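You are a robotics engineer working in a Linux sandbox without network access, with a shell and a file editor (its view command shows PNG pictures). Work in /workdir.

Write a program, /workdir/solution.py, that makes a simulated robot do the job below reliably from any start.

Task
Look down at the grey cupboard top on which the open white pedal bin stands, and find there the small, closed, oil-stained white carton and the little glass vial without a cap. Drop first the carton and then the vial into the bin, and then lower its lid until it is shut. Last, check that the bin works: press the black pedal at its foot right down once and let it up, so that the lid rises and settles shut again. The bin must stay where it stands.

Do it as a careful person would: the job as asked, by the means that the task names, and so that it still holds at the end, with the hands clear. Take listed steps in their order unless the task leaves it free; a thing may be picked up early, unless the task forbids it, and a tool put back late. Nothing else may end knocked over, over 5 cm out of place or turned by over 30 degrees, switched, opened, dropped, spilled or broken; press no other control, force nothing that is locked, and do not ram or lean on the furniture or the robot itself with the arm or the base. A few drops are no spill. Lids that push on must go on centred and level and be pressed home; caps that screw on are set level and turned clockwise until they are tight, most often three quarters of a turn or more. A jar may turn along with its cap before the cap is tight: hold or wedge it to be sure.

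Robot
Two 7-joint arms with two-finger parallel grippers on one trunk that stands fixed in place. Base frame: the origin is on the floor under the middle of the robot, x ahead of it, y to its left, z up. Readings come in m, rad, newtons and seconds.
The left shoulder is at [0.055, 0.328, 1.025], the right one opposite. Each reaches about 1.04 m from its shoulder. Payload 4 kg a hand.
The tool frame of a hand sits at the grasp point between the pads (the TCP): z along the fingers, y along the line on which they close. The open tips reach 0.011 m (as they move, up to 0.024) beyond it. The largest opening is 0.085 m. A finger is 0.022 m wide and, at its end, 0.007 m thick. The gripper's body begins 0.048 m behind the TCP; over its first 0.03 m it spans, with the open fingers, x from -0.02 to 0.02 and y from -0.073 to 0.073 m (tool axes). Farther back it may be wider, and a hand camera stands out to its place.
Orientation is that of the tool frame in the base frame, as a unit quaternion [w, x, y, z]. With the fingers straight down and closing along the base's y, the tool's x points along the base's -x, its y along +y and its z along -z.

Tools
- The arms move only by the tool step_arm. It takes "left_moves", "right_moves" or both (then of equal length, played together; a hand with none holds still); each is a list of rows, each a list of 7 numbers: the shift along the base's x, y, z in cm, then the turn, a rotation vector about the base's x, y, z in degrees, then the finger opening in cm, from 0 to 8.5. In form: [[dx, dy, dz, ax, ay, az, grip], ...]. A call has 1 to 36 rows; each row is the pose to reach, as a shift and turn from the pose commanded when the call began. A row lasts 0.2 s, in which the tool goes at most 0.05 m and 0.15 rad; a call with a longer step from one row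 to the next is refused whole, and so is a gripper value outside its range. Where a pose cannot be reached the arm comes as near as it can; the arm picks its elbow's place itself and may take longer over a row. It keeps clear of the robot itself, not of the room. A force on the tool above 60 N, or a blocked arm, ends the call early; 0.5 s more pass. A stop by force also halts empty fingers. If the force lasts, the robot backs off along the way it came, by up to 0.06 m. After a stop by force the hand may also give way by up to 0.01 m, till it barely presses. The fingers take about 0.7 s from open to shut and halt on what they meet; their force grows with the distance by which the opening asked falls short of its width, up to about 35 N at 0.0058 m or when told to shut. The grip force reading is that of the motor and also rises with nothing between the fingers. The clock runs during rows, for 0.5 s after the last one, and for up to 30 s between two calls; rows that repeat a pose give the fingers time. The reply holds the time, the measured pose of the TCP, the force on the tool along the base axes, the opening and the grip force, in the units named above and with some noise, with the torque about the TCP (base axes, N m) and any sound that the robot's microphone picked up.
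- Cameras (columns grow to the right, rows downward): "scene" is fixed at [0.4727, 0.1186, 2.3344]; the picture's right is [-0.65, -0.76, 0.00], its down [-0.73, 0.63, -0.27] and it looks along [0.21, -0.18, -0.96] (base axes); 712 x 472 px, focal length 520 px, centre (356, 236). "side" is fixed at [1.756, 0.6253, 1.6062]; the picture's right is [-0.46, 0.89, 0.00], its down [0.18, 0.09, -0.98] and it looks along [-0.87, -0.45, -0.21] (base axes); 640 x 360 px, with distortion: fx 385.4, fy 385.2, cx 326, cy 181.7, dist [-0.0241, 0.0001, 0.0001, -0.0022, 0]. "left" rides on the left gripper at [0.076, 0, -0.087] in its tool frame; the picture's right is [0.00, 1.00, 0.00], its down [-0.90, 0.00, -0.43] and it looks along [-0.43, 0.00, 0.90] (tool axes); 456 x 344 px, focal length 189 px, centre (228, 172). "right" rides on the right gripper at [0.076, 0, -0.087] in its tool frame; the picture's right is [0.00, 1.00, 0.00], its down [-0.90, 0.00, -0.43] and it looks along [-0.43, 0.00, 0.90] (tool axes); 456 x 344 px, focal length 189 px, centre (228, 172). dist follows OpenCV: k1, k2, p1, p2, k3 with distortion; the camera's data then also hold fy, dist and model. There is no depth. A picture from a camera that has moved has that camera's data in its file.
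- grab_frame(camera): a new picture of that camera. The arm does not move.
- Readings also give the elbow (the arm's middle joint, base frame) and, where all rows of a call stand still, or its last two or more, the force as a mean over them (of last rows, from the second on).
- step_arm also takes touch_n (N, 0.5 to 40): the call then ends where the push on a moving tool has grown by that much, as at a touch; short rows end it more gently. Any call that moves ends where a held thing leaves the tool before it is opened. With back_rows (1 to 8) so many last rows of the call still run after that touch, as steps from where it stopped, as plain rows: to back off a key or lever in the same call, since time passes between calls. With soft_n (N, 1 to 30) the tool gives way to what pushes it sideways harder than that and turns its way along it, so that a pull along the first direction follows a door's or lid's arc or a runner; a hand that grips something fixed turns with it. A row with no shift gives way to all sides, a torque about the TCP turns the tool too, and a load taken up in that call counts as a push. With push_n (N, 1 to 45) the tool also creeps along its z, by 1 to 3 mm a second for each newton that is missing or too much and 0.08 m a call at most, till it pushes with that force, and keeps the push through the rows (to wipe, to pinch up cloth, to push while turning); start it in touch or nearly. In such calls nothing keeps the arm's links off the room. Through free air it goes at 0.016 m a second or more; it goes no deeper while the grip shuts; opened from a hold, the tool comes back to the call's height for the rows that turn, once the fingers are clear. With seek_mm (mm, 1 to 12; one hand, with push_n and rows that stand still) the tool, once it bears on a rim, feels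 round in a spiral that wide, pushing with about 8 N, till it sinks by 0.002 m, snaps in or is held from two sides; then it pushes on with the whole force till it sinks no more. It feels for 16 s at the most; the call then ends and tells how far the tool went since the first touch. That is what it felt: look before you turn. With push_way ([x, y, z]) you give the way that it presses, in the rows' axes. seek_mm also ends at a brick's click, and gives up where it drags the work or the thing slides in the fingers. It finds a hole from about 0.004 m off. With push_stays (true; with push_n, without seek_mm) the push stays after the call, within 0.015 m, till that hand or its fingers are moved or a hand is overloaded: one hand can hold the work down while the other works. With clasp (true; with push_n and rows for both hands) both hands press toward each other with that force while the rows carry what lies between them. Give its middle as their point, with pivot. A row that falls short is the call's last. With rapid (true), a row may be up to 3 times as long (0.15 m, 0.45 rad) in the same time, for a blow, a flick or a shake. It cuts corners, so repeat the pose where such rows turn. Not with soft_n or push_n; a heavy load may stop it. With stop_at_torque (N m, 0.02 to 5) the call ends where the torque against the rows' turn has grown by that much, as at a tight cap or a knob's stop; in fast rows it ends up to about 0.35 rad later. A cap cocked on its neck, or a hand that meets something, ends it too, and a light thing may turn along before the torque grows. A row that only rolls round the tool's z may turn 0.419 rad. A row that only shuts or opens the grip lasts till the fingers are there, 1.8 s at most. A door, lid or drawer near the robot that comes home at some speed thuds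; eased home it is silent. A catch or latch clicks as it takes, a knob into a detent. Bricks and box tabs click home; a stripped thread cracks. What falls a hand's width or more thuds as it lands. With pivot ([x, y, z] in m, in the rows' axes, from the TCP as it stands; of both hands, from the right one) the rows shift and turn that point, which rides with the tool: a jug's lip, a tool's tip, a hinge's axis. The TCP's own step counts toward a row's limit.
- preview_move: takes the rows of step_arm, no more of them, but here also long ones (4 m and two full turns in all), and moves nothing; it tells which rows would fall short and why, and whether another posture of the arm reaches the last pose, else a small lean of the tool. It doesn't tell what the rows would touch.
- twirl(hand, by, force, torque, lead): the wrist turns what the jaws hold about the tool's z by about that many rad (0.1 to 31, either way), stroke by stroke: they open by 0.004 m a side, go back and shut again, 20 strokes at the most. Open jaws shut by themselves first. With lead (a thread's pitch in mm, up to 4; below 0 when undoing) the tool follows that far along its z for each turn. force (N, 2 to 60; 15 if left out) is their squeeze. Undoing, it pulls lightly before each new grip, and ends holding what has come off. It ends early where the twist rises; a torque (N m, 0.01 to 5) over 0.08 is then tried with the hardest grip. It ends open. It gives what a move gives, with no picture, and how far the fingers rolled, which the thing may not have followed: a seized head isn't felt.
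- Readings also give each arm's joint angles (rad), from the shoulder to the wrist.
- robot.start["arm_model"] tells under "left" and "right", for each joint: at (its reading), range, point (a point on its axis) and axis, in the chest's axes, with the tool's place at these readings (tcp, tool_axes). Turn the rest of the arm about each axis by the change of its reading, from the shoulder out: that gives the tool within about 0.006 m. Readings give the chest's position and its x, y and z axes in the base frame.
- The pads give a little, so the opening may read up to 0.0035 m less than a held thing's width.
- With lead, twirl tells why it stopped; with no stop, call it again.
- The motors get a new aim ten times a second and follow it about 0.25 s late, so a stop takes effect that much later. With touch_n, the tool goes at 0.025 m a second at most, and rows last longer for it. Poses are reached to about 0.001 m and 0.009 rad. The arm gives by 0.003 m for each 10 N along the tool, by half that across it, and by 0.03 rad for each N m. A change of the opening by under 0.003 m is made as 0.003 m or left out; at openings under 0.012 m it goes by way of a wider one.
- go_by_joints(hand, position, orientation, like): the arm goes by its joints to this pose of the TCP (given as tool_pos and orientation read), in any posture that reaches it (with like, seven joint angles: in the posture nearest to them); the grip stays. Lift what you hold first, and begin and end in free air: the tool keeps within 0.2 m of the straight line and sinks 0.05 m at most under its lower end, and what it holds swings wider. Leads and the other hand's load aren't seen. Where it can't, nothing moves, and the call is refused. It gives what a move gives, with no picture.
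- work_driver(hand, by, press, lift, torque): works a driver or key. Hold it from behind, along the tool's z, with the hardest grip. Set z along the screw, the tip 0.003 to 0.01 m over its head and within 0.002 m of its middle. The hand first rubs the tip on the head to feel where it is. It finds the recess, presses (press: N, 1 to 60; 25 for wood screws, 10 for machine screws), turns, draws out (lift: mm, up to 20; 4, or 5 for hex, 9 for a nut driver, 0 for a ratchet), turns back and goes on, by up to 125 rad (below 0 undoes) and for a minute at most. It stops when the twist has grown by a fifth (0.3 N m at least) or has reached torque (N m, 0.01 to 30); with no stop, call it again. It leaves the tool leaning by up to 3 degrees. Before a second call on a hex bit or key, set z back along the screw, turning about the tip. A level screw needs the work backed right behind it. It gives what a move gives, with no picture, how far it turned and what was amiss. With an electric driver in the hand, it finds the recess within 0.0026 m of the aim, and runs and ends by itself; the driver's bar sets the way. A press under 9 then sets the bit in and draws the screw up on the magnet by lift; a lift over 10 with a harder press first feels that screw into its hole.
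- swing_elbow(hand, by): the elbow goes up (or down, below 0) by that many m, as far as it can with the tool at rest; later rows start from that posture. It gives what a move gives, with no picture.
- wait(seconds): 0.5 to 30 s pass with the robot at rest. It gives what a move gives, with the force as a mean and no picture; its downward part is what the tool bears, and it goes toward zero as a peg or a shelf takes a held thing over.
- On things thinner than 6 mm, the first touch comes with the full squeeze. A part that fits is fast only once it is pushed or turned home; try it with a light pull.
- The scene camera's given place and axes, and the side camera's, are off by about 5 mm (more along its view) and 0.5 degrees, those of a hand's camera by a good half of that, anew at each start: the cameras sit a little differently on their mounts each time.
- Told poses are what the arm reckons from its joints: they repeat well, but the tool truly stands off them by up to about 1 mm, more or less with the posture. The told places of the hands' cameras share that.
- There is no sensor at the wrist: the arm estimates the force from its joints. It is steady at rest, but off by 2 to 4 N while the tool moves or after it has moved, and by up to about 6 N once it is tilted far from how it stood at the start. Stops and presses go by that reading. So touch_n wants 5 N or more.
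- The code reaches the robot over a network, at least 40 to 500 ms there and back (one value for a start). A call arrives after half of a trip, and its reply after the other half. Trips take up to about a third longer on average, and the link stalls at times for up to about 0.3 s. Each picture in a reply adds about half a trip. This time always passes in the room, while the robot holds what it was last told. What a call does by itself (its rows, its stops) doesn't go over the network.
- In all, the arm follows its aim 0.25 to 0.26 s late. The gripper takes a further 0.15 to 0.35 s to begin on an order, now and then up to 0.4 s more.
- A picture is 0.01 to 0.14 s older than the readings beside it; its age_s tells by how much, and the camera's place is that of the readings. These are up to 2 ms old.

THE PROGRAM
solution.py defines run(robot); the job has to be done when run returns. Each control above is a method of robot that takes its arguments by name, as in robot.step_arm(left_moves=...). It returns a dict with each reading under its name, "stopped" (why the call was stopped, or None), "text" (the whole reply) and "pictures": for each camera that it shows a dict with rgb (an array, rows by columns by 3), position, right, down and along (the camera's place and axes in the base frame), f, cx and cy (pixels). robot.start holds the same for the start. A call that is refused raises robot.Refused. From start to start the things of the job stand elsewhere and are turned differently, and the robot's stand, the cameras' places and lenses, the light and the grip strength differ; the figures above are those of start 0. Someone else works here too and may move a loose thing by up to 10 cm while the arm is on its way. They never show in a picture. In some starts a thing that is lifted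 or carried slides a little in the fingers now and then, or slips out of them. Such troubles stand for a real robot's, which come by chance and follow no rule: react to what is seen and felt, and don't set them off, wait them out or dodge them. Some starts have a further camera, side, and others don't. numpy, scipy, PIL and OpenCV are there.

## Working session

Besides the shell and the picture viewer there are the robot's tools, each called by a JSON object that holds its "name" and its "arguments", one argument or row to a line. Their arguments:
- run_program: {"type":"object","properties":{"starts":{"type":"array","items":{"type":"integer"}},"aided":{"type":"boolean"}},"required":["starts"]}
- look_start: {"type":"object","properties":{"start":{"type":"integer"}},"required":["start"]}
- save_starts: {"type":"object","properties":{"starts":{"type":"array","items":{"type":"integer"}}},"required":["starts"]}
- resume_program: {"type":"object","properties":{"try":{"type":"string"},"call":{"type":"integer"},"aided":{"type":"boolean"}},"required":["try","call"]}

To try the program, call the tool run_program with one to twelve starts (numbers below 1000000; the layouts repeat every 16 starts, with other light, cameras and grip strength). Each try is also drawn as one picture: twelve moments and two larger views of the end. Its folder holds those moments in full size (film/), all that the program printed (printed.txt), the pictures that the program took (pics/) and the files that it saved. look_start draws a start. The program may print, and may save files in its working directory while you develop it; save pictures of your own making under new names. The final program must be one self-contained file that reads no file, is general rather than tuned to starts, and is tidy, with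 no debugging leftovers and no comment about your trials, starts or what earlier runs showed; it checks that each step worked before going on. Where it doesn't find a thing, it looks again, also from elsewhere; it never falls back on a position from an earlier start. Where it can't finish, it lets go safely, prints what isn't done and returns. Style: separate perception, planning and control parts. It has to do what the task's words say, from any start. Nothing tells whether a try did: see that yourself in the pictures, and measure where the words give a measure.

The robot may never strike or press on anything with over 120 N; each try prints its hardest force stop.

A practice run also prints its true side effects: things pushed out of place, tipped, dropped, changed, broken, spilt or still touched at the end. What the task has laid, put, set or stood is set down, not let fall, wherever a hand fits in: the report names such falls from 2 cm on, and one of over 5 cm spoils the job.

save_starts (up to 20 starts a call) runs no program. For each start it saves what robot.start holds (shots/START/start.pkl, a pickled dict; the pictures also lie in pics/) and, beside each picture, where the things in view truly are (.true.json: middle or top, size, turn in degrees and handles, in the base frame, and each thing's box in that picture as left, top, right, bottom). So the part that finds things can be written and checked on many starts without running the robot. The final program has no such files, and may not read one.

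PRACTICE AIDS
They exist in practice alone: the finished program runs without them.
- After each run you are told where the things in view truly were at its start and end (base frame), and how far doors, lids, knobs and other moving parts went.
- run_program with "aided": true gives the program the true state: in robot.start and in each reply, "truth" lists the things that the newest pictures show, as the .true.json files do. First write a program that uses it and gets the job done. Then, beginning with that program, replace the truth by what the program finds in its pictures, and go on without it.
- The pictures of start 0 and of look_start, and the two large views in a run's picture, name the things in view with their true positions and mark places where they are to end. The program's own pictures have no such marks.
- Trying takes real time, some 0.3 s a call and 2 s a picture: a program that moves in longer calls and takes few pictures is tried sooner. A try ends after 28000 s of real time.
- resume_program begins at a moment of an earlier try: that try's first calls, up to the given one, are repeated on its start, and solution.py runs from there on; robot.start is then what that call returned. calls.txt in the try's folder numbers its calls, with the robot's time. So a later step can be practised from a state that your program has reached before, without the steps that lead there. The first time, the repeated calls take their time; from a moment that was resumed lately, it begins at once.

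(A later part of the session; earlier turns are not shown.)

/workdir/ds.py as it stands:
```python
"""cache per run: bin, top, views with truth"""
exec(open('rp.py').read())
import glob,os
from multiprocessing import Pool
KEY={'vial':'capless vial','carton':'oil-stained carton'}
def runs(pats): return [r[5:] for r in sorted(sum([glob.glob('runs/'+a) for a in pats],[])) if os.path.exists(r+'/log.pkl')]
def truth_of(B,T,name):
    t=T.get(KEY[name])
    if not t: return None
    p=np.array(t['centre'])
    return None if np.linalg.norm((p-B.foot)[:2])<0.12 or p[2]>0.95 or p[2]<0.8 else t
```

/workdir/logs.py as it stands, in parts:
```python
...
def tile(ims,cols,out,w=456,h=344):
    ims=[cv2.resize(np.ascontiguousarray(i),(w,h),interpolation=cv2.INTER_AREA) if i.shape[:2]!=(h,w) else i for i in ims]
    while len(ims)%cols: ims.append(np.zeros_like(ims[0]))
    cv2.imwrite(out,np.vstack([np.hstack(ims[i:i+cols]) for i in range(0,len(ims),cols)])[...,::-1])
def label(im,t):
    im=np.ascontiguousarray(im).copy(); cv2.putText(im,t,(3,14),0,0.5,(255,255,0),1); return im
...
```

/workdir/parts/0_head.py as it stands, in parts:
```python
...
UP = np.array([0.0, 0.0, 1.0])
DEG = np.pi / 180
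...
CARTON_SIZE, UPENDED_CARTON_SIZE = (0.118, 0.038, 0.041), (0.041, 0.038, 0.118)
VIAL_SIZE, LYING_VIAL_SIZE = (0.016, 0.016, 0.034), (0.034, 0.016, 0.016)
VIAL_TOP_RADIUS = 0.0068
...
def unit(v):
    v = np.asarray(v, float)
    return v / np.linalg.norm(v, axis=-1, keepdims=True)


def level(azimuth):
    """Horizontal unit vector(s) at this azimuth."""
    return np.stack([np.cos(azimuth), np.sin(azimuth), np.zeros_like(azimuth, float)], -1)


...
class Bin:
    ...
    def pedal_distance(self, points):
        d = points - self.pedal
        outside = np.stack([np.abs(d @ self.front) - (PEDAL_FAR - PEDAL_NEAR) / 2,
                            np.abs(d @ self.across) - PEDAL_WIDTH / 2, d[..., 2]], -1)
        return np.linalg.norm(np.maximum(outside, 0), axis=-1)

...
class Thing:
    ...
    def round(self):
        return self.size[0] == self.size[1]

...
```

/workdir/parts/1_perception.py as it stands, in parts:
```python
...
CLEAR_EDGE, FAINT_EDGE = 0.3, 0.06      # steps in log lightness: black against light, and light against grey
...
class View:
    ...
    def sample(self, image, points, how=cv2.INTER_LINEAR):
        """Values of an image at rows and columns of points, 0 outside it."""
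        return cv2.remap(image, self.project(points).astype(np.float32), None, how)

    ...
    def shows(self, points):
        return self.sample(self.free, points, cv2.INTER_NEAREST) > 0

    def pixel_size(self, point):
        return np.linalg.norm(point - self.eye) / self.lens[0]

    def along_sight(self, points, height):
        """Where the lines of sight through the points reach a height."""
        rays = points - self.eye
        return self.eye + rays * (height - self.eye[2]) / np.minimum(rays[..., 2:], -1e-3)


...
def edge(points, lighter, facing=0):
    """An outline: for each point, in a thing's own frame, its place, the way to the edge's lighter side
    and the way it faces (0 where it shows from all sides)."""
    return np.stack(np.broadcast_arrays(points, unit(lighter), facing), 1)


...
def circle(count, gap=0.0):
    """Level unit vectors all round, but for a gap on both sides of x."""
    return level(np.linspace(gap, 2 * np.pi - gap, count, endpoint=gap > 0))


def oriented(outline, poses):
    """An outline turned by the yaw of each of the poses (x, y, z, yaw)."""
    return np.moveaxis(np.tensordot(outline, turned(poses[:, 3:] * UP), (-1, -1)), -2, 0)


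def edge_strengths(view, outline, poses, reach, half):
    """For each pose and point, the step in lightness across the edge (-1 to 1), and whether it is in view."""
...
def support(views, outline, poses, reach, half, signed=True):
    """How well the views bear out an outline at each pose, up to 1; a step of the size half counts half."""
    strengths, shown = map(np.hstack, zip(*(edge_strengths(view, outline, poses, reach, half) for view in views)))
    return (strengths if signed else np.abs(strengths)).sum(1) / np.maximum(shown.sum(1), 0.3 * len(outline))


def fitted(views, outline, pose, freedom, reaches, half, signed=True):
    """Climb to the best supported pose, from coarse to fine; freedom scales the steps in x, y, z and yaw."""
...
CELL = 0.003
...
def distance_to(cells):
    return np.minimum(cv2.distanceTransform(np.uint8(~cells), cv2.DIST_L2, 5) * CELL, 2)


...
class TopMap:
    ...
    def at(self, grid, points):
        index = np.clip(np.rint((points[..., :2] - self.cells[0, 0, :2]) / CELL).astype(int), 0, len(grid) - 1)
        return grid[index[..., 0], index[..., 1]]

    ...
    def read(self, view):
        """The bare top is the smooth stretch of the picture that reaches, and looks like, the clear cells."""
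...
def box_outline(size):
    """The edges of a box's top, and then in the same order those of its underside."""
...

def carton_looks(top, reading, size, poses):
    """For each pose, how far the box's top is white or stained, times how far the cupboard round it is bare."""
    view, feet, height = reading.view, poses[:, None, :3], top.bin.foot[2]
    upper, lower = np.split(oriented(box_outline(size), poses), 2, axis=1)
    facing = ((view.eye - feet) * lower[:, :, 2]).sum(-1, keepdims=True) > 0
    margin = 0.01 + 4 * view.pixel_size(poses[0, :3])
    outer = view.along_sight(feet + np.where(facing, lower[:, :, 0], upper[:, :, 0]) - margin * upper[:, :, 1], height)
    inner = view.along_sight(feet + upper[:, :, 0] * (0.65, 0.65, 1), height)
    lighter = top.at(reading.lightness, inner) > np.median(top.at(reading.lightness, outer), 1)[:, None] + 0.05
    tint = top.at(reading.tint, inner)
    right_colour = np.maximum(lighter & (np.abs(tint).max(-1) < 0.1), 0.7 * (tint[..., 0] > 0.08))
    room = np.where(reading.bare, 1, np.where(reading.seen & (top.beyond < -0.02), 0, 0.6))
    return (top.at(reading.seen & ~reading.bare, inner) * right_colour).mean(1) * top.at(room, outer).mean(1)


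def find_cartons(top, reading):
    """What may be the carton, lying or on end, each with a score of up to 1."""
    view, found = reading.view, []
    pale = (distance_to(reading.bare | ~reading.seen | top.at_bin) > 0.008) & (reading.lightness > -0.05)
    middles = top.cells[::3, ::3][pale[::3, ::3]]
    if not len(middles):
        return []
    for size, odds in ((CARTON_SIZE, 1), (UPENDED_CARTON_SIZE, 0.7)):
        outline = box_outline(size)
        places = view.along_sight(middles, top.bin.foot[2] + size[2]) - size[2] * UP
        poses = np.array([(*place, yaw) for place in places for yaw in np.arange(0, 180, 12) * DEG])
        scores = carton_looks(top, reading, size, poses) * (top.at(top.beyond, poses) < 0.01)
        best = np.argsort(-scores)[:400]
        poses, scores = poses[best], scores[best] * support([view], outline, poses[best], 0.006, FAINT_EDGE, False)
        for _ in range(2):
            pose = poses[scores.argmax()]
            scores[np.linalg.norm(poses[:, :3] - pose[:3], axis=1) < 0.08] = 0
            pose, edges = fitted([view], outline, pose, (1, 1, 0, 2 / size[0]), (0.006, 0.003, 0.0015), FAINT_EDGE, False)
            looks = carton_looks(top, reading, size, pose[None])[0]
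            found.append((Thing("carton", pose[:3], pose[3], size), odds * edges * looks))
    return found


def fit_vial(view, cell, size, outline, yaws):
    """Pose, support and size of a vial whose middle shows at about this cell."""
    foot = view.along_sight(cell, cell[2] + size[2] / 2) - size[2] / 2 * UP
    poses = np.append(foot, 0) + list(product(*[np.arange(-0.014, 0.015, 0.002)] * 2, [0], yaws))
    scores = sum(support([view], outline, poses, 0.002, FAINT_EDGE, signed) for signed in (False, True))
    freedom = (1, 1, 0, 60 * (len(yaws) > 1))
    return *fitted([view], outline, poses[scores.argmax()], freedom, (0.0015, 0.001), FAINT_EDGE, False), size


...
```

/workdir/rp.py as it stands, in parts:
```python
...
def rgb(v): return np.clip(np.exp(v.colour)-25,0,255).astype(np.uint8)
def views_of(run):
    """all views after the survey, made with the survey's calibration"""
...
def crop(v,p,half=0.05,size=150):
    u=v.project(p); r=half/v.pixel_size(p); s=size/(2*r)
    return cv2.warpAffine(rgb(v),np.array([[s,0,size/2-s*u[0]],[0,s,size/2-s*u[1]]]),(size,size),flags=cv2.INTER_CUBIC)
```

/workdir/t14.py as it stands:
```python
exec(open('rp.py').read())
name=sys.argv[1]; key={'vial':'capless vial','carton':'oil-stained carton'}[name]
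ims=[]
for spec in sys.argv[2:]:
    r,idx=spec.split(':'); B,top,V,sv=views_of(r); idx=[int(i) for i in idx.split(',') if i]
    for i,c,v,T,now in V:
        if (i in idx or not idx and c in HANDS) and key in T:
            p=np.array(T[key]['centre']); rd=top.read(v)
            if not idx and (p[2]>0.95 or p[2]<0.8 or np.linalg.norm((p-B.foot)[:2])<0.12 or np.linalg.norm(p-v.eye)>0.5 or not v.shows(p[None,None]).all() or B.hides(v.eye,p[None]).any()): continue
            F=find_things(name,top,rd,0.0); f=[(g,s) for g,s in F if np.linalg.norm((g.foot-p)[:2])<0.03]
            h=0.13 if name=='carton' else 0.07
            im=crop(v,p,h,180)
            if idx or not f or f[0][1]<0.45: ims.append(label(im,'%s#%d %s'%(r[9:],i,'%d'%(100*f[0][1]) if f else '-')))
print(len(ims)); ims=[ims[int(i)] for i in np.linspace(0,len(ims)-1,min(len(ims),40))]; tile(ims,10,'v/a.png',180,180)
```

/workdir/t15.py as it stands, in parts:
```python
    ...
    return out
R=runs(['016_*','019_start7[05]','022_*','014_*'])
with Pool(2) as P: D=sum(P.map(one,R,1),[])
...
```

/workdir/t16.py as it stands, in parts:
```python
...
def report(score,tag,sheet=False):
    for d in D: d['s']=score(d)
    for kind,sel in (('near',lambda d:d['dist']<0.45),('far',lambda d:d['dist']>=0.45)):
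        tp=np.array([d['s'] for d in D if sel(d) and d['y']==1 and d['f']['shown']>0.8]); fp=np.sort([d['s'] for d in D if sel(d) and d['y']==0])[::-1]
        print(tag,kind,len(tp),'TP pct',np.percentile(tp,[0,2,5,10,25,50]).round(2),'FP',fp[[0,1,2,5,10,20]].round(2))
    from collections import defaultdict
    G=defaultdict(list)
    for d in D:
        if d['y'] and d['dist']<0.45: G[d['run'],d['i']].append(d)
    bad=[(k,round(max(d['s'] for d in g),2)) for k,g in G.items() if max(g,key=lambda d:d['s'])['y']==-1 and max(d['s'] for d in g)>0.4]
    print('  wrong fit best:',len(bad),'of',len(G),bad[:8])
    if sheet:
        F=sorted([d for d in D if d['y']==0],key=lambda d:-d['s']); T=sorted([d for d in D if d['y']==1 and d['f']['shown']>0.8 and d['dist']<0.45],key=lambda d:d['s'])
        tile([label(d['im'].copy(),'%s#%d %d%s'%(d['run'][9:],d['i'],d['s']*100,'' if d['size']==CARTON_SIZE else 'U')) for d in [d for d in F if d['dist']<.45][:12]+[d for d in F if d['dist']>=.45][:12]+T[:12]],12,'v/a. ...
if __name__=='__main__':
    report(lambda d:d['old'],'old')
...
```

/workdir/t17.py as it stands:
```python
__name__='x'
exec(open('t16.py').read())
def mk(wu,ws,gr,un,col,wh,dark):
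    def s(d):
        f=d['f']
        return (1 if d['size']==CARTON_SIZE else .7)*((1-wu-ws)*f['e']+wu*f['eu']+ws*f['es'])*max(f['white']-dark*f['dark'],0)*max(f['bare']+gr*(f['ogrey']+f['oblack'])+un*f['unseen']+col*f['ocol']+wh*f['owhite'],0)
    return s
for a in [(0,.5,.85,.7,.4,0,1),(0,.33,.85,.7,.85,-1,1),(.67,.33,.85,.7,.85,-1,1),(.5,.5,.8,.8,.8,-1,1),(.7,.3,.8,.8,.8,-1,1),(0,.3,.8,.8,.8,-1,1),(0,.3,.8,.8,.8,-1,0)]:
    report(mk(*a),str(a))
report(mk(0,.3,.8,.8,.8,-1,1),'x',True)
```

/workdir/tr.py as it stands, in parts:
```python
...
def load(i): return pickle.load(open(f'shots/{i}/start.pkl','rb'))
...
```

```bash
cd /workdir && cat >> t17.py <<'E'
F=sorted([d for d in D if d['y']==0],key=lambda d:-d['s'])
for d in F[:7]: print('FP',d['run'],d['i'],'%.2f %.2f'%(d['s'],d['dist']),' '.join('%s %.2f'%kv for kv in d['f'].items() if abs(kv[1])>0.005))
for d in D:
    if d['run'] in('016_start50','019_start70') and d['i'] in (55,54) and d['err']<0.03: print('W',d['pose'],d['size'],d['t']['centre'],d['t']['yaw'],d['t']['tilt'],'%.2f'%d['s'])
E
python3 t17.py | grep -E "^(FP|W)" | cut -c1-220
```

```text
FP 022_start81 57 0.52 1.45 e 0.64 eu 0.62 es 0.53 shown 0.93 inb 1.00 white 1.00 green 0.39 bare 0.32 unseen 0.32 ocol 0.36
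FP 022_start81 25 0.52 1.45 e 0.64 eu 0.62 es 0.52 shown 0.93 inb 1.00 white 1.00 green 0.36 bare 0.32 unseen 0.32 ocol 0.36
FP 022_start80 9 0.52 0.82 e 0.60 eu 0.59 es 0.59 shown 1.00 inb 1.00 white 1.00 green 0.29 bare 0.32 ogrey 0.04 ocol 0.64
FP 014_start25 9 0.50 0.79 e 0.61 eu 0.60 es 0.59 shown 1.00 inb 1.00 white 0.96 green 0.29 bare 0.32 ogrey 0.04 ocol 0.64
FP 016_start55 140 0.50 0.25 e 0.73 eu 0.73 es 0.70 shown 0.61 inb 1.00 white 0.96 blue 0.04 dark 0.04 bare 0.07 unseen 0.50 owhite 0.04 ogrey 0.07 ocol 0.32
FP 016_start55 25 0.49 1.72 e 0.85 eu 0.85 es 0.79 shown 1.00 inb 1.00 white 1.00 green 1.00 bare 0.23 unseen 0.50 ocol 0.27
FP 016_start55 78 0.49 1.72 e 0.84 eu 0.84 es 0.78 shown 1.00 inb 1.00 white 1.00 green 1.00 bare 0.23 unseen 0.50 ocol 0.27
W [0.648 0.355 0.86  2.35 ] (0.118, 0.038, 0.041) [0.649, 0.358, 0.879] -147.0 90 0.61
W [0.667 0.084 0.859 2.35 ] (0.118, 0.038, 0.041) [0.668, 0.083, 0.885] -45.0 90 0.57
W [0.663 0.072 0.859 3.006] (0.041, 0.038, 0.118) [0.668, 0.083, 0.885] -45.0 90 0.07
```

View /workdir/v/a.png

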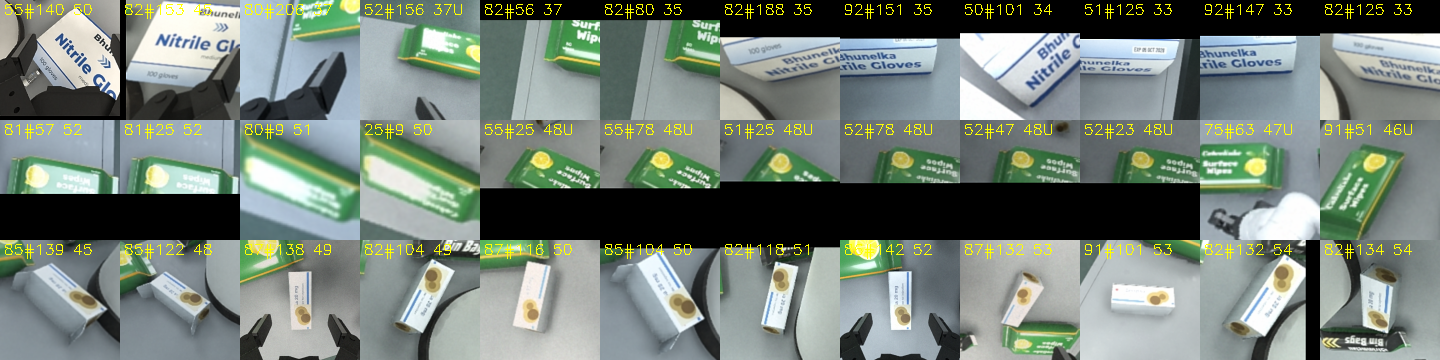

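```bash
cd /workdir && cat > t17.py <<'E'
__name__='x'
exec(open('t16.py').read())
def mk(k,other,grey):
    def s(d):
        f=d['f']; il,it=d['il'],d['itint']
        white=(il>max(np.median(d['ol'])+0.03,-0.15))&(np.abs(it).max(-1)<0.1)&(it[:,1]<0.05)
        stain=it[:,0]>np.maximum(0.08,k*it[:,1])
        return (1 if d['size']==CARTON_SIZE else .75)*(.7*f['e']+.3*f['es'])*(d['iseen']&~d['ibare']&(white|stain)).mean()*max(f['bare']+grey*(f['ogrey']+f['oblack'])+other*(f['unseen']+f['ocol'])-f['owhite'],0)
    return s
for a in [(1.5,.6,.9),(1.5,.7,.9),(2,.6,1),(1.5,.6,1)]: report(mk(*a),str(a))
E
python3 t17.py | grep -v "wrong fit" | cut -c1-170
python3 - <<'E'
p='/workdir/parts/1_perception.py'; s=open(p).read()
a=s.index('def carton_looks'); b=s.index('def fit_vial')
s=s[:a]+'''def carton_looks(top, reading, size, poses):
    """For each pose, how far the box's top is white or stained, times how far what lies round it is grey."""
    view, feet, height = reading.view, poses[:, None, :3], top.bin.foot[2]
    upper, lower = np.split(oriented(box_outline(size), poses), 2, axis=1)
    facing = ((view.eye - feet) * lower[:, :, 2]).sum(-1, keepdims=True) > 0
    margin = 0.01 + 4 * view.pixel_size(poses[0, :3])
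    outer = view.along_sight(feet + np.where(facing, lower[:, :, 0], upper[:, :, 0]) - margin * upper[:, :, 1], height)
    inner = view.along_sight(feet + upper[:, :, 0] * (0.65, 0.65, 1), height)
    around = np.maximum(np.median(top.at(reading.lightness, outer), 1, keepdims=True), -0.18)
    red, green, _ = tint = np.moveaxis(top.at(reading.tint, inner), -1, 0)
    white = (top.at(reading.lightness, inner) > around + 0.03) & (np.abs(tint).max(0) < 0.1) & (green < 0.05)
    right_colour = top.at(reading.seen & ~reading.bare, inner) & (white | (red > np.maximum(0.08, 1.5 * green)))
    neutral = reading.seen & (top.beyond < -0.02) & (np.abs(reading.tint).max(-1) < 0.07)
    room = np.select([reading.bare, ~neutral, reading.lightness < 0.03], [1, 0.6, 0.9], -1)
    return right_colour.mean(1) * np.maximum(top.at(room, outer).mean(1), 0)


def find_cartons(top, reading):
    """What may be the carton, lying or on end, each with a score of up to 1."""
    view, found = reading.view, []
    pale = (distance_to(reading.bare | ~reading.seen | top.at_bin) > 0.008) & (reading.lightness > -0.15)
    middles = top.cells[::3, ::3][pale[::3, ::3]]
    if not len(middles):
        return []
    for size, odds in ((CARTON_SIZE, 1), (UPENDED_CARTON_SIZE, 0.75)):
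        outline = box_outline(size)
        places = view.along_sight(middles, top.bin.foot[2] + size[2]) - size[2] * UP
        poses = np.array([(*place, yaw) for place in places for yaw in np.arange(0, 180, 12) * DEG])
        scores = carton_looks(top, reading, size, poses) * (top.at(top.beyond, poses) < 0.01)
        best = np.argsort(-scores)[:800]
        poses, scores = poses[best], scores[best] * support([view], outline, poses[best], 0.006, FAINT_EDGE, False)
        for _ in range(3):
            pose = poses[scores.argmax()]
            scores[np.linalg.norm(poses[:, :3] - pose[:3], axis=1) < 0.06] = 0
            pose, edges = fitted([view], outline, pose, (1, 1, 0, 2 / size[0]), (0.006, 0.003, 0.0015), FAINT_EDGE, False)
            lighter = support([view], np.split(outline, 2)[0], pose[None], 0.0015, FAINT_EDGE)[0]
            looks = carton_looks(top, reading, size, pose[None])[0]
            found.append((Thing("carton", pose[:3], pose[3], size), odds * (0.7 * edges + 0.3 * lighter) * looks))
    return found


'''+s[b:]
open(p,'w').write(s)
E
sed -i 's/h=0.13 if name==.carton. else 0.07/h=0.13 if name=="carton" else 0.05/' t14.py
python3 - <<'E'
s=open('/workdir/t14.py').read()
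s=s.replace("if idx or not f or f[0][1]<0.45: ims.append(label(im,'%s#%d %s'%(r[9:],i,'%d'%(100*f[0][1]) if f else '-')))",
"""ly=T[key].get('tilt',0)>45 and T[key].get('tilt',0)<135; wrong=name=='vial' and f and (f[0][0].size==VIAL_SIZE)==ly
            if idx or not f or f[0][1]<0.45 or wrong: ims.append(label(im,'%s#%d %s'%(r[9:],i,'%d'%(100*f[0][1])+'!'*wrong if f else '-')))""")
open('/workdir/t14.py','w').write(s)
E
python3 t14.py vial 016_start48: 016_start49: 016_start50: 016_start51: 016_start52: 016_start55: 022_start80: 022_start82: 022_start85: 022_start92:
```

```text
(1.5, 0.6, 0.9) near 177 TP pct [0.46 0.48 0.53 0.56 0.66 0.78] FP [0.41 0.4  0.39 0.35 0.34 0.31]
(1.5, 0.6, 0.9) far 89 TP pct [0.47 0.58 0.62 0.66 0.72 0.77] FP [0.46 0.43 0.4  0.39 0.36 0.34]
(1.5, 0.7, 0.9) near 177 TP pct [0.47 0.5  0.54 0.57 0.68 0.78] FP [0.47 0.41 0.41 0.38 0.36 0.33]
(1.5, 0.7, 0.9) far 89 TP pct [0.49 0.61 0.64 0.67 0.73 0.77] FP [0.46 0.44 0.43 0.42 0.39 0.36]
(2, 0.6, 1) near 177 TP pct [0.48 0.49 0.53 0.58 0.68 0.79] FP [0.42 0.41 0.4  0.36 0.35 0.32]
(2, 0.6, 1) far 89 TP pct [0.5  0.59 0.63 0.67 0.73 0.78] FP [0.48 0.43 0.42 0.4  0.37 0.35]
(1.5, 0.6, 1) near 177 TP pct [0.48 0.49 0.53 0.58 0.68 0.79] FP [0.42 0.41 0.4  0.36 0.35 0.32]
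(1.5, 0.6, 1) far 89 TP pct [0.5  0.59 0.63 0.67 0.73 0.78] FP [0.48 0.43 0.42 0.4  0.37 0.35]
48
```

View /workdir/v/a.png

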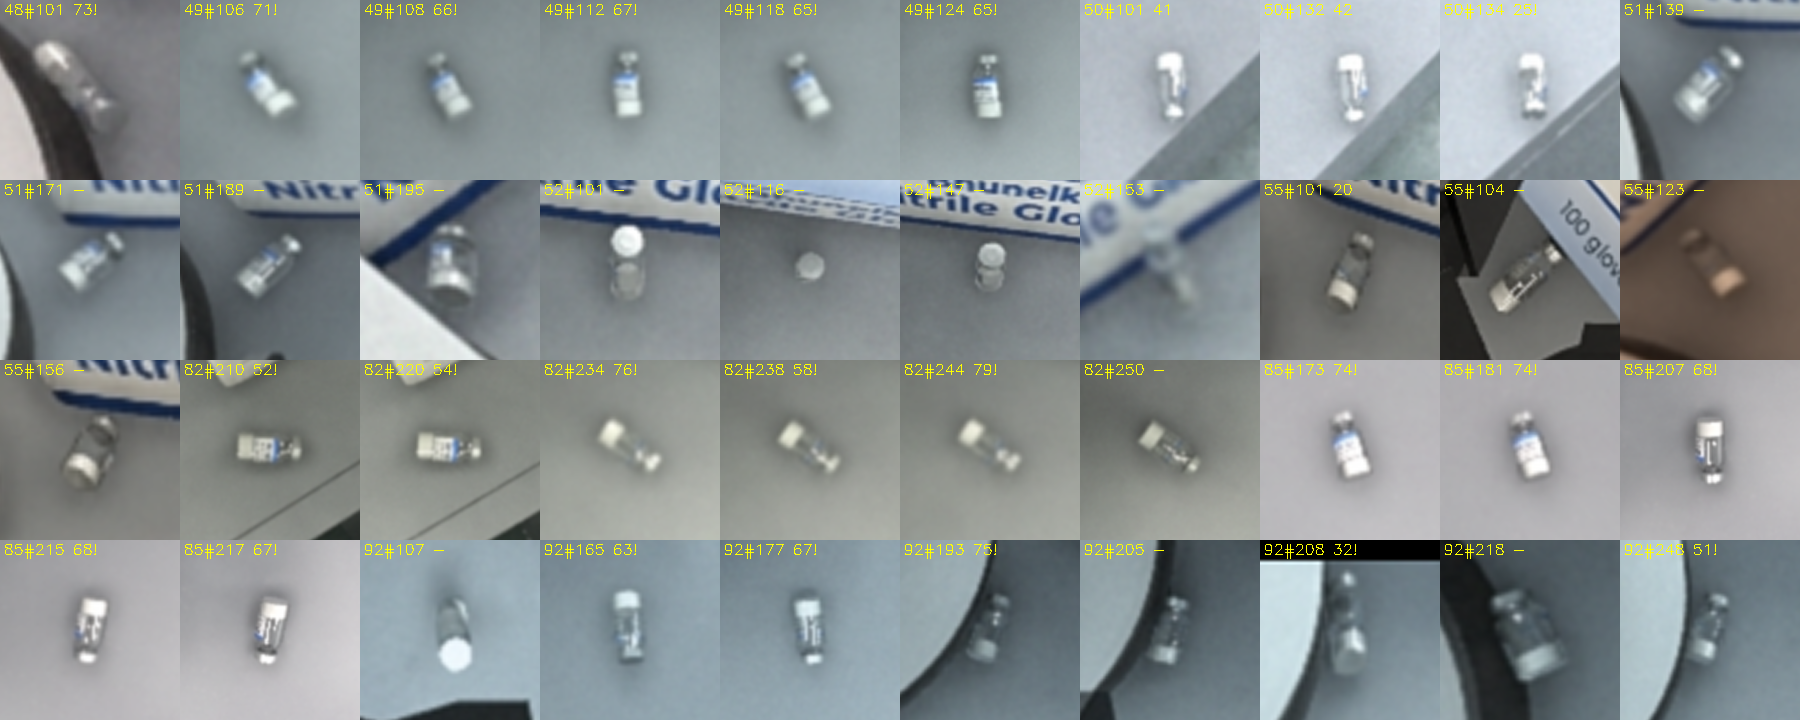

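```bash
cd /workdir && sed -i 's/\[1, 0.6, 0.9\], -1)/[1, 0.6, 1], -1)/' parts/1_perception.py && python3 - <<'E'
p='/workdir/parts/1_perception.py'; s=open(p).read()
s=s.replace("room = np.select([reading.bare, ~neutral, reading.lightness < 0.03], [1, 0.6, 1], -1)","room = np.select([reading.bare | neutral & (reading.lightness < 0.03), neutral], [1, -1], 0.6)")
open(p,'w').write(s)
E
cat > t18.py <<'E'
exec(open('ds.py').read())
ims=[];ms=[]
for spec in sys.argv[1:]:
    r,idx=spec.split(':'); B,top,V,sv=views_of(r); idx=[int(i) for i in idx.split(',')]
    for i,c,v,T,now in V:
        if i in idx:
            p=np.array(T['capless vial']['centre']); rd=top.read(v); q=v.along_sight(p,B.foot[2])
            a,b=np.rint((q[:2]-top.cells[0,0,:2])/CELL).astype(int); S=np.s_[a-40:a+40,b-40:b+40]
            im=v.sample(rgb(v),top.cells)[S]; m=np.zeros_like(im); m[rd.seen[S]]=90; m[rd.bare[S]]=(0,200,0); m[rd.covered[S]]=(220,0,0); m[...,2]=top.clear[S]*200
            ims.append(label(cv2.resize(im,(180,180)),r[9:]+'#%d'%i)); ms.append(cv2.resize(m,(180,180),interpolation=0))
tile(ims+ms,len(ims),'v/a.png',180,180)
E
python3 t18.py 016_start50:101 016_start51:139,189 016_start52:101,147 016_start55:101,156 022_start82:250 022_start92:205,107
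```

```text
(no output)
```

View /workdir/v/a.png

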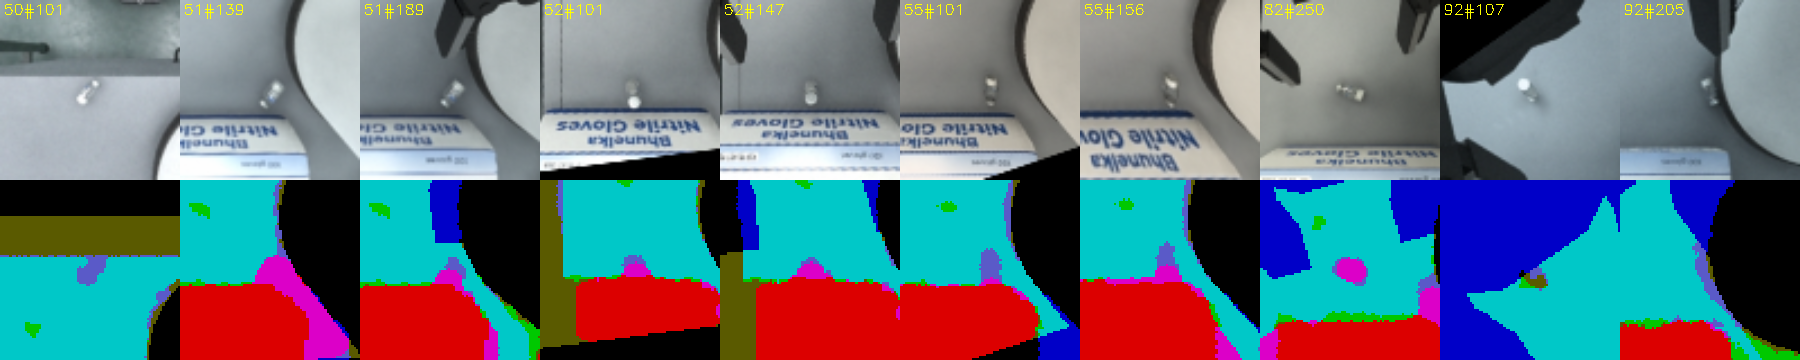

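```bash
cd /workdir && cat > t19.py <<'E'
exec(open('ds.py').read())
ring=circle(20)
crown=edge(VIAL_TOP_RADIUS*ring+VIAL_SIZE[2]*UP,-ring)
upright=np.vstack([crown,edge(VIAL_SIZE[0]/2*ring,-ring,ring)[::2]])
old=np.split(box_outline(np.multiply(LYING_VIAL_SIZE,(1,0.9,0.5))),2)[0]
def block(x,l,w,z):
    o=np.split(box_outline((l,w,z)),2)[0]; o[:,0,0]+=x; return o
powder=block(-0.0125,0.008,0.014,0.009); lip=block(0.015,0.004,0.011,0.009)
ends=np.vstack([powder,lip[::2]])
def fit(view,cell,size,outline,yaws,modes,signed):
    foot=view.along_sight(cell,cell[2]+size[2]/2)-size[2]/2*UP
    poses=np.append(foot,0)+list(product(*[np.arange(-0.016,0.017,0.002)]*2,[0],yaws))
    sc=sum(support([view],o,poses,0.002,FAINT_EDGE,s) for o,s in modes)
    return fitted([view],outline,poses[sc.argmax()],(1,1,0,60*(len(yaws)>1)),(0.0015,0.001),FAINT_EDGE,signed)[0]
def one(r):
    B,top,V,sv=views_of(r); out=[]; seen=[]
    for i,c,view,T,now in sv[-8:]+V:
        if c=='side' or (c=='scene' and i<sv[-2][0]): continue
        t=truth_of(B,T,'vial'); p=np.array(t['centre']) if t else np.zeros(3)
        if any(np.linalg.norm(view.eye-e)<0.01 and np.linalg.norm(p-q)<0.01 for e,q in seen): continue
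        seen.append((view.eye,p))
        reading=top.read(view)
        if not reading.bare.any(): continue
        down,right=np.gradient(view.grey)
        damping,on_top=(np.hypot(down,right)+0.03)**2,distance_to(~reading.seen)>0.004
        a,b,c_=(cv2.GaussianBlur(view.sample(part/damping,top.cells)*on_top,(0,0),0.007/CELL) for part in (down*down,down*right,right*right))
        busy,spotted=a+c_,(a+c_)/2-np.hypot((a-c_)/2,b)
        pedal=B.pedal_distance(view.along_sight(top.cells,B.pedal[2]))<0.005
        over_clear=np.min([top.at(top.to_clutter,view.along_sight(top.cells,B.foot[2]+h)) for h in (0,0.035,0.07)],0)
        dc=distance_to(reading.covered); dp=distance_to(pedal|~view.shows(top.cells))
        alone=on_top&(dp>0.015)&((dc>0.02)|(over_clear>0.006))
        peaks=(spotted==ndimage.maximum_filter(spotted,11))&(spotted>2*np.median(spotted[reading.bare])+0.008)
        grey=np.where(on_top&(top.beyond<0),(np.abs(reading.lightness+0.1)<0.45)&(np.abs(reading.tint).max(-1)<0.07),0.85)
        rays=np.linspace(0.022,0.046,4)[:,None,None]*circle(32)
        energy=np.float32((down*down+right*right)/damping)
        vis=t is not None and top.at(reading.seen,view.along_sight(p,B.foot[2]))
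        out.append(dict(run=r,i=i,cam=c,view=True,t=t if vis else None,dist=np.linalg.norm(p-view.eye)))
        for cell in top.cells[peaks&alone&(top.beyond<0.01)]:
            ag=top.at(grey,cell+0.03*ring).mean()
            if ag<0.5: continue
            pu=fit(view,cell,VIAL_SIZE,upright,[0],[(upright,False),(upright,True)],False)
            po=fit(view,cell,LYING_VIAL_SIZE,old,np.arange(0,180,15)*DEG,[(old,False),(old,True)],False)
            pl=fit(view,cell,LYING_VIAL_SIZE,np.vstack([ends,old]),np.arange(0,360,15)*DEG,[(ends,True),(old,False)],True)
            d=dict(run=r,i=i,cam=c,view=False,t=t,ag=ag,pu=pu,po=po,pl=pl,dc=top.at(dc,cell),dp=top.at(dp,cell),oc=top.at(over_clear,cell),bey=top.at(top.beyond,cell),dist=np.linalg.norm(cell-view.eye),eye=view.eye,
                   err=np.linalg.norm((view.along_sight(cell,p[2])-p)[:2]),im=crop(view,cell,0.05,120),busy=top.at(busy,cell),spot=top.at(spotted,cell),px=view.pixel_size(cell))
            for nm,o,q in (('u',upright,pu),('o',old,po),('l',old,pl),('p',powder,pl),('lip',lip,pl)): d['s'+nm]=edge_strengths(view,o,q[None],0.002,FAINT_EDGE)[0][0]
            g=np.stack(np.meshgrid(*[np.arange(-0.04,0.0401,0.0015)]*2,[0]),-1)[:,:,0]+cell
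            d['en']=view.sample(energy,g)*top.at(on_top,g)
            for nm,q,ax,h,L in (('u',pu,UP,0.017,0.013),('o',po,level(po[3]),0.008,0.01),('l',pl,level(pl[3]),0.008,0.01)):
                mid=q[:3]+h*UP; d['rays'+nm]=top.at(busy,view.along_sight(mid,cell[2])+rays)
                pts=mid+np.linspace(-L,L,7)[:,None]*ax; dr=unit(g-view.eye)
                d['d'+nm]=np.float32(np.linalg.norm(np.cross(pts[:,None,None]-view.eye,dr),axis=-1).min(0))
            out.append(d)
    return out
R=runs(['015_*','016_*','019_start7[05]','022_*','014_*'])
with Pool(2) as P: D=sum(P.map(one,R,1),[])
pickle.dump(D,open('vf.pkl','wb')); print(len(D))
E
OMP_NUM_THREADS=1 OPENBLAS_NUM_THREADS=1 timeout 3000 python3 t19.py 2>&1 | tail -5
```

```text
Still running in the background as job /tmp/bash_jobs.1000/a69ee852d10b (pid 5522).
```

```bash
cd /workdir && cat /tmp/bash_jobs.1000/a69ee852d10b/stdout; cat > t20.py <<'E'
exec(open('ds.py').read())
from collections import defaultdict
A=pickle.load(open('vf.pkl','rb')); W=[d for d in A if d['view']]; D=[d for d in A if not d['view']]
def iso(d,k): return 1-d['rays'+k].min(0).max()/d['busy']
def iso2(d,k,q=75): return 1-np.percentile(d['rays'+k].min(0),q)/d['busy']
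def cover(d,k,r=0.0095): return (d['en']*(d['d'+k]<r+d['px'])).sum()
def quiet(d,k):
    r=0.0095+d['px']; e=d['en']; i=e[d['d'+k]<r].mean(); o=e[(d['d'+k]>r+0.002)&(d['d'+k]<r+0.009)].mean(); return 1-o/(i+1e-6)
def shine(d):
    s=d['su'][:20]; return (ndimage.uniform_filter1d(s,5,mode='wrap').min()+s.mean())/2
for d in D:
    t=d['t']; d['y']=1 if t and d['err']<0.025 else -1 if t and d['err']<0.04 else 0
    d['ly']=bool(t) and 45<t.get('tilt',0)<135
def err(d,k): return np.linalg.norm(d['p'+k][:2]-d['t']['centre'][:2])*1000
def report(score,tag,sheet=False):
    for d in D: d['s'],d['k']=score(d)
    best={}
    for d in D:
        if d['y']==1 and ((d['run'],d['i']) not in best or d['s']>best[d['run'],d['i']]['s']): best[d['run'],d['i']]=d
    for kind,sel in (('near',lambda d:d['dist']<0.42),('far',lambda d:0.42<=d['dist']<0.8),('scene',lambda d:d['dist']>=0.8)):
        fp=np.sort([d['s'] for d in D if sel(d) and d['y']==0])[::-1]; o=''
        for ly in (False,True):
            w=[x for x in W if x['t'] and sel(x) and (45<x['t'].get('tilt',0)<135)==ly]; b=[best.get((x['run'],x['i'])) for x in w]; g=[d for d in b if d]
            if g: o+=' | %s %d/%d %s wrong %d e%s'%('UL'[ly],len(g),len(w),np.percentile([d['s'] for d in g],[0,10,25,50]).round(2),sum((d['k']!='u')!=ly for d in g),np.percentile([err(d,d['k']) for d in g],[50,90,100]).round(0))
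        print(tag,kind,'FP',fp[[0,1,2,5,10]].round(2),o)
    if sheet:
        F=sorted([d for d in D if d['y']==0],key=lambda d:-d['s']); T=sorted([d for d in best.values() if d['dist']<0.42],key=lambda d:d['s'])
        tile([label(d['im'].copy(),'%s#%d %d%s'%(d['run'][9:],d['i'],d['s']*100,d['k'])) for d in [d for d in F if d['dist']<.42][:12]+[d for d in F if d['dist']>=.42][:12]+T[:12]],12,'v/a.png',120,120)
def olds(d):
    eu,eo=np.abs(d['su']).sum()/np.count_nonzero(d['su']+1e-9*(np.arange(30)<20)),np.abs(d['so']).mean()
    if eu>eo: return d['ag']*max(eu*iso(d,'u'),shine(d)),'u'
    return d['ag']*(eo+d['so'].mean())/2*max(iso(d,'o'),0)**.5,'o'
if __name__=='__main__':
    report(olds,'old')
    for ly in (False,True):
        g=[d for d in D if d['y']==1 and d['ly']==ly and d['dist']<0.42 and d['err']<0.02]
        P=lambda f:np.percentile([f(d) for d in g],[2,10,50,90,98]).round(2)
        print('lying' if ly else 'upright',len(g))
        for n,f in dict(erru=lambda d:err(d,'u'),erro=lambda d:err(d,'o'),errl=lambda d:err(d,'l'),cov=lambda d:cover(d,'l')/cover(d,'u'),covo=lambda d:cover(d,'o')/cover(d,'u'),dq=lambda d:quiet(d,'l')-quiet(d,'u'),dqo=lambda d:quiet(d,'o')-quiet(d,'u'),q=lambda d:quiet(d,'l' if ly else 'u'),shine=shine,pow=lambda d:d['sp'].mean(),lip=lambda d:d['slip'].mean(),body=lambda d:np.abs(d['sl']).mean()).items(): print('  ',n,P(f),end='')
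        print()
E
python3 t20.py
```

```text
7133
old near FP [0.51 0.46 0.45 0.43 0.4 ]  | U 110/115 [0.46 0.65 0.73 0.77] wrong 0 e[1. 3. 7.] | L 65/69 [0.   0.37 0.54 0.63] wrong 22 e[ 4. 11. 25.]
old far FP [0.73 0.71 0.7  0.67 0.63]  | U 74/81 [0.26 0.6  0.64 0.71] wrong 2 e[ 3.  7. 28.]
old scene FP [0.63 0.58 0.57 0.55 0.47]  | U 27/28 [0.45 0.59 0.71 0.76] wrong 0 e[ 5. 10. 17.] | L 8/10 [0.2  0.25 0.55 0.69] wrong 3 e[10. 26. 30.]
upright 110
   erru [0.46 0.76 1.45 2.82 3.7 ]   erro [ 1.08  2.53  8.92 16.37 20.05]   errl [ 2.01  3.5   9.38 14.64 19.31]   cov [0.72 0.91 1.12 1.23 1.3 ]   covo [0.72 0.89 1.08 1.19 1.26]   dq [-0.45 -0.2  -0.01  0.05  0.07]   dqo [-0.42 -0.23 -0.06  0.03  0.04]   q [0.58 0.69 0.78 0.82 0.86]   shine [0.48 0.63 0.78 0.83 0.85]   pow [0.48 0.57 0.66 0.75 0.78]   lip [-0.04 -0.02  0.06  0.3   0.46]   body [0.39 0.42 0.5  0.58 0.69]
lying 94
   erru [ 2.27  4.71 10.44 24.73 33.97]   erro [0.48 1.18 2.44 5.38 8.64]   errl [0.32 0.71 2.16 4.81 8.37]   cov [0.58 1.02 1.46 1.78 1.96]   covo [0.56 1.   1.47 1.77 1.95]   dq [-0.64 -0.03  0.13  0.22  0.36]   dqo [-0.5   0.01  0.13  0.21  0.37]   q [0.03 0.56 0.78 0.81 0.83]   shine [-0.21  0.09  0.42  0.74  0.81]   pow [0.7  0.77 0.83 0.87 0.88]   lip [0.55 0.66 0.79 0.85 0.87]   body [0.6  0.66 0.73 0.8  0.83]
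```

```bash
cd /workdir && cat > t21.py <<'E'
__name__='x'
exec(open('t20.py').read())
def mk(mode,cut):
    def s(d):
        eu=np.abs(d['su']).sum()/np.count_nonzero(d['su']+1e-9*(np.arange(30)<20))
        pw,lp,bd=d['sp'].mean(),d['slip'].mean(),np.abs(d['sl']).mean()
        if min(pw,lp)>cut:
            e=(pw+lp)/2
            f={0:1,1:max(iso(d,'l'),0)**.5,2:max(iso2(d,'l'),0)**.5,3:max(iso2(d,'l',85),0),4:max(iso2(d,'l',75),0),5:max(quiet(d,'l'),0)/.8}[mode]
            return d['ag']*e*f,'l'
        return d['ag']*max(eu*iso(d,'u'),shine(d)),'u'
    return s
if 1:
    for a in [(0,.5),(1,.5),(2,.5),(3,.5),(4,.5),(5,.5)]: report(mk(*a),str(a))
    report(mk(4,.5),'x',True)
E
python3 t21.py | cut -c1-200 | grep -v "^x"
```

```text
(0, 0.5) near FP [0.57 0.54 0.53 0.5  0.46]  | U 110/115 [0.46 0.63 0.73 0.77] wrong 1 e[ 1.  3. 10.] | L 65/69 [0.55 0.69 0.74 0.78] wrong 0 e[2. 5. 8.]
(0, 0.5) far FP [0.71 0.7  0.69 0.66 0.63]  | U 74/81 [0.37 0.6  0.64 0.7 ] wrong 3 e[ 3.  7. 28.]
(0, 0.5) scene FP [0.63 0.58 0.57 0.55 0.53]  | U 27/28 [0.45 0.59 0.68 0.74] wrong 3 e[ 5. 14. 19.] | L 8/10 [0.1  0.3  0.6  0.73] wrong 2 e[ 6. 17. 22.]
(1, 0.5) near FP [0.51 0.46 0.45 0.42 0.42]  | U 110/115 [0.4  0.63 0.73 0.77] wrong 1 e[ 1.  3. 10.] | L 65/69 [0.05 0.41 0.57 0.7 ] wrong 0 e[2. 5. 8.]
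(1, 0.5) far FP [0.71 0.7  0.69 0.65 0.54]  | U 74/81 [0.37 0.58 0.64 0.7 ] wrong 3 e[ 3.  7. 28.]
(1, 0.5) scene FP [0.63 0.58 0.57 0.55 0.53]  | U 27/28 [0.45 0.54 0.64 0.74] wrong 3 e[ 5. 14. 19.] | L 8/10 [0.1  0.3  0.46 0.65] wrong 2 e[ 6. 17. 22.]
(2, 0.5) near FP [0.51 0.46 0.46 0.44 0.42]  | U 110/115 [0.46 0.63 0.73 0.77] wrong 1 e[ 1.  3. 10.] | L 65/69 [0.4  0.59 0.65 0.73] wrong 0 e[2. 5. 8.]
(2, 0.5) far FP [0.71 0.7  0.69 0.65 0.58]  | U 74/81 [0.37 0.59 0.64 0.7 ] wrong 3 e[ 3.  7. 28.]
(2, 0.5) scene FP [0.63 0.58 0.57 0.55 0.53]  | U 27/28 [0.45 0.58 0.67 0.74] wrong 3 e[ 5. 14. 19.] | L 8/10 [0.1  0.3  0.55 0.68] wrong 2 e[ 6. 17. 22.]
(3, 0.5) near FP [0.51 0.46 0.45 0.42 0.42]  | U 110/115 [0.43 0.63 0.73 0.77] wrong 1 e[ 1.  3. 10.] | L 65/69 [0.09 0.39 0.57 0.69] wrong 0 e[2. 5. 8.]
(3, 0.5) far FP [0.71 0.7  0.69 0.65 0.54]  | U 74/81 [0.37 0.57 0.64 0.7 ] wrong 3 e[ 3.  7. 28.]
(3, 0.5) scene FP [0.63 0.58 0.57 0.55 0.53]  | U 27/28 [0.45 0.55 0.66 0.74] wrong 3 e[ 5. 14. 19.] | L 8/10 [0.1  0.3  0.43 0.64] wrong 2 e[ 6. 17. 22.]
(4, 0.5) near FP [0.51 0.46 0.45 0.42 0.42]  | U 110/115 [0.46 0.63 0.73 0.77] wrong 1 e[ 1.  3. 10.] | L 65/69 [0.26 0.46 0.58 0.7 ] wrong 0 e[2. 5. 8.]
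(4, 0.5) far FP [0.71 0.7  0.69 0.65 0.54]  | U 74/81 [0.37 0.57 0.64 0.7 ] wrong 3 e[ 3.  7. 28.]
(4, 0.5) scene FP [0.63 0.58 0.57 0.55 0.53]  | U 27/28 [0.45 0.57 0.67 0.74] wrong 3 e[ 5. 14. 19.] | L 8/10 [0.1  0.3  0.48 0.65] wrong 2 e[ 6. 17. 22.]
(5, 0.5) near FP [0.51 0.46 0.45 0.42 0.42]  | U 110/115 [0.32 0.63 0.73 0.77] wrong 1 e[ 1.  3. 10.] | L 65/69 [0.17 0.53 0.66 0.75] wrong 0 e[2. 5. 8.]
(5, 0.5) far FP [0.71 0.7  0.69 0.65 0.54]  | U 74/81 [0.37 0.6  0.64 0.7 ] wrong 3 e[ 3.  7. 28.]
(5, 0.5) scene FP [0.63 0.58 0.57 0.55 0.53]  | U 27/28 [0.45 0.59 0.7  0.74] wrong 3 e[ 5. 14. 19.] | L 8/10 [0.1  0.3  0.58 0.7 ] wrong 2 e[ 6. 17. 22.]
```

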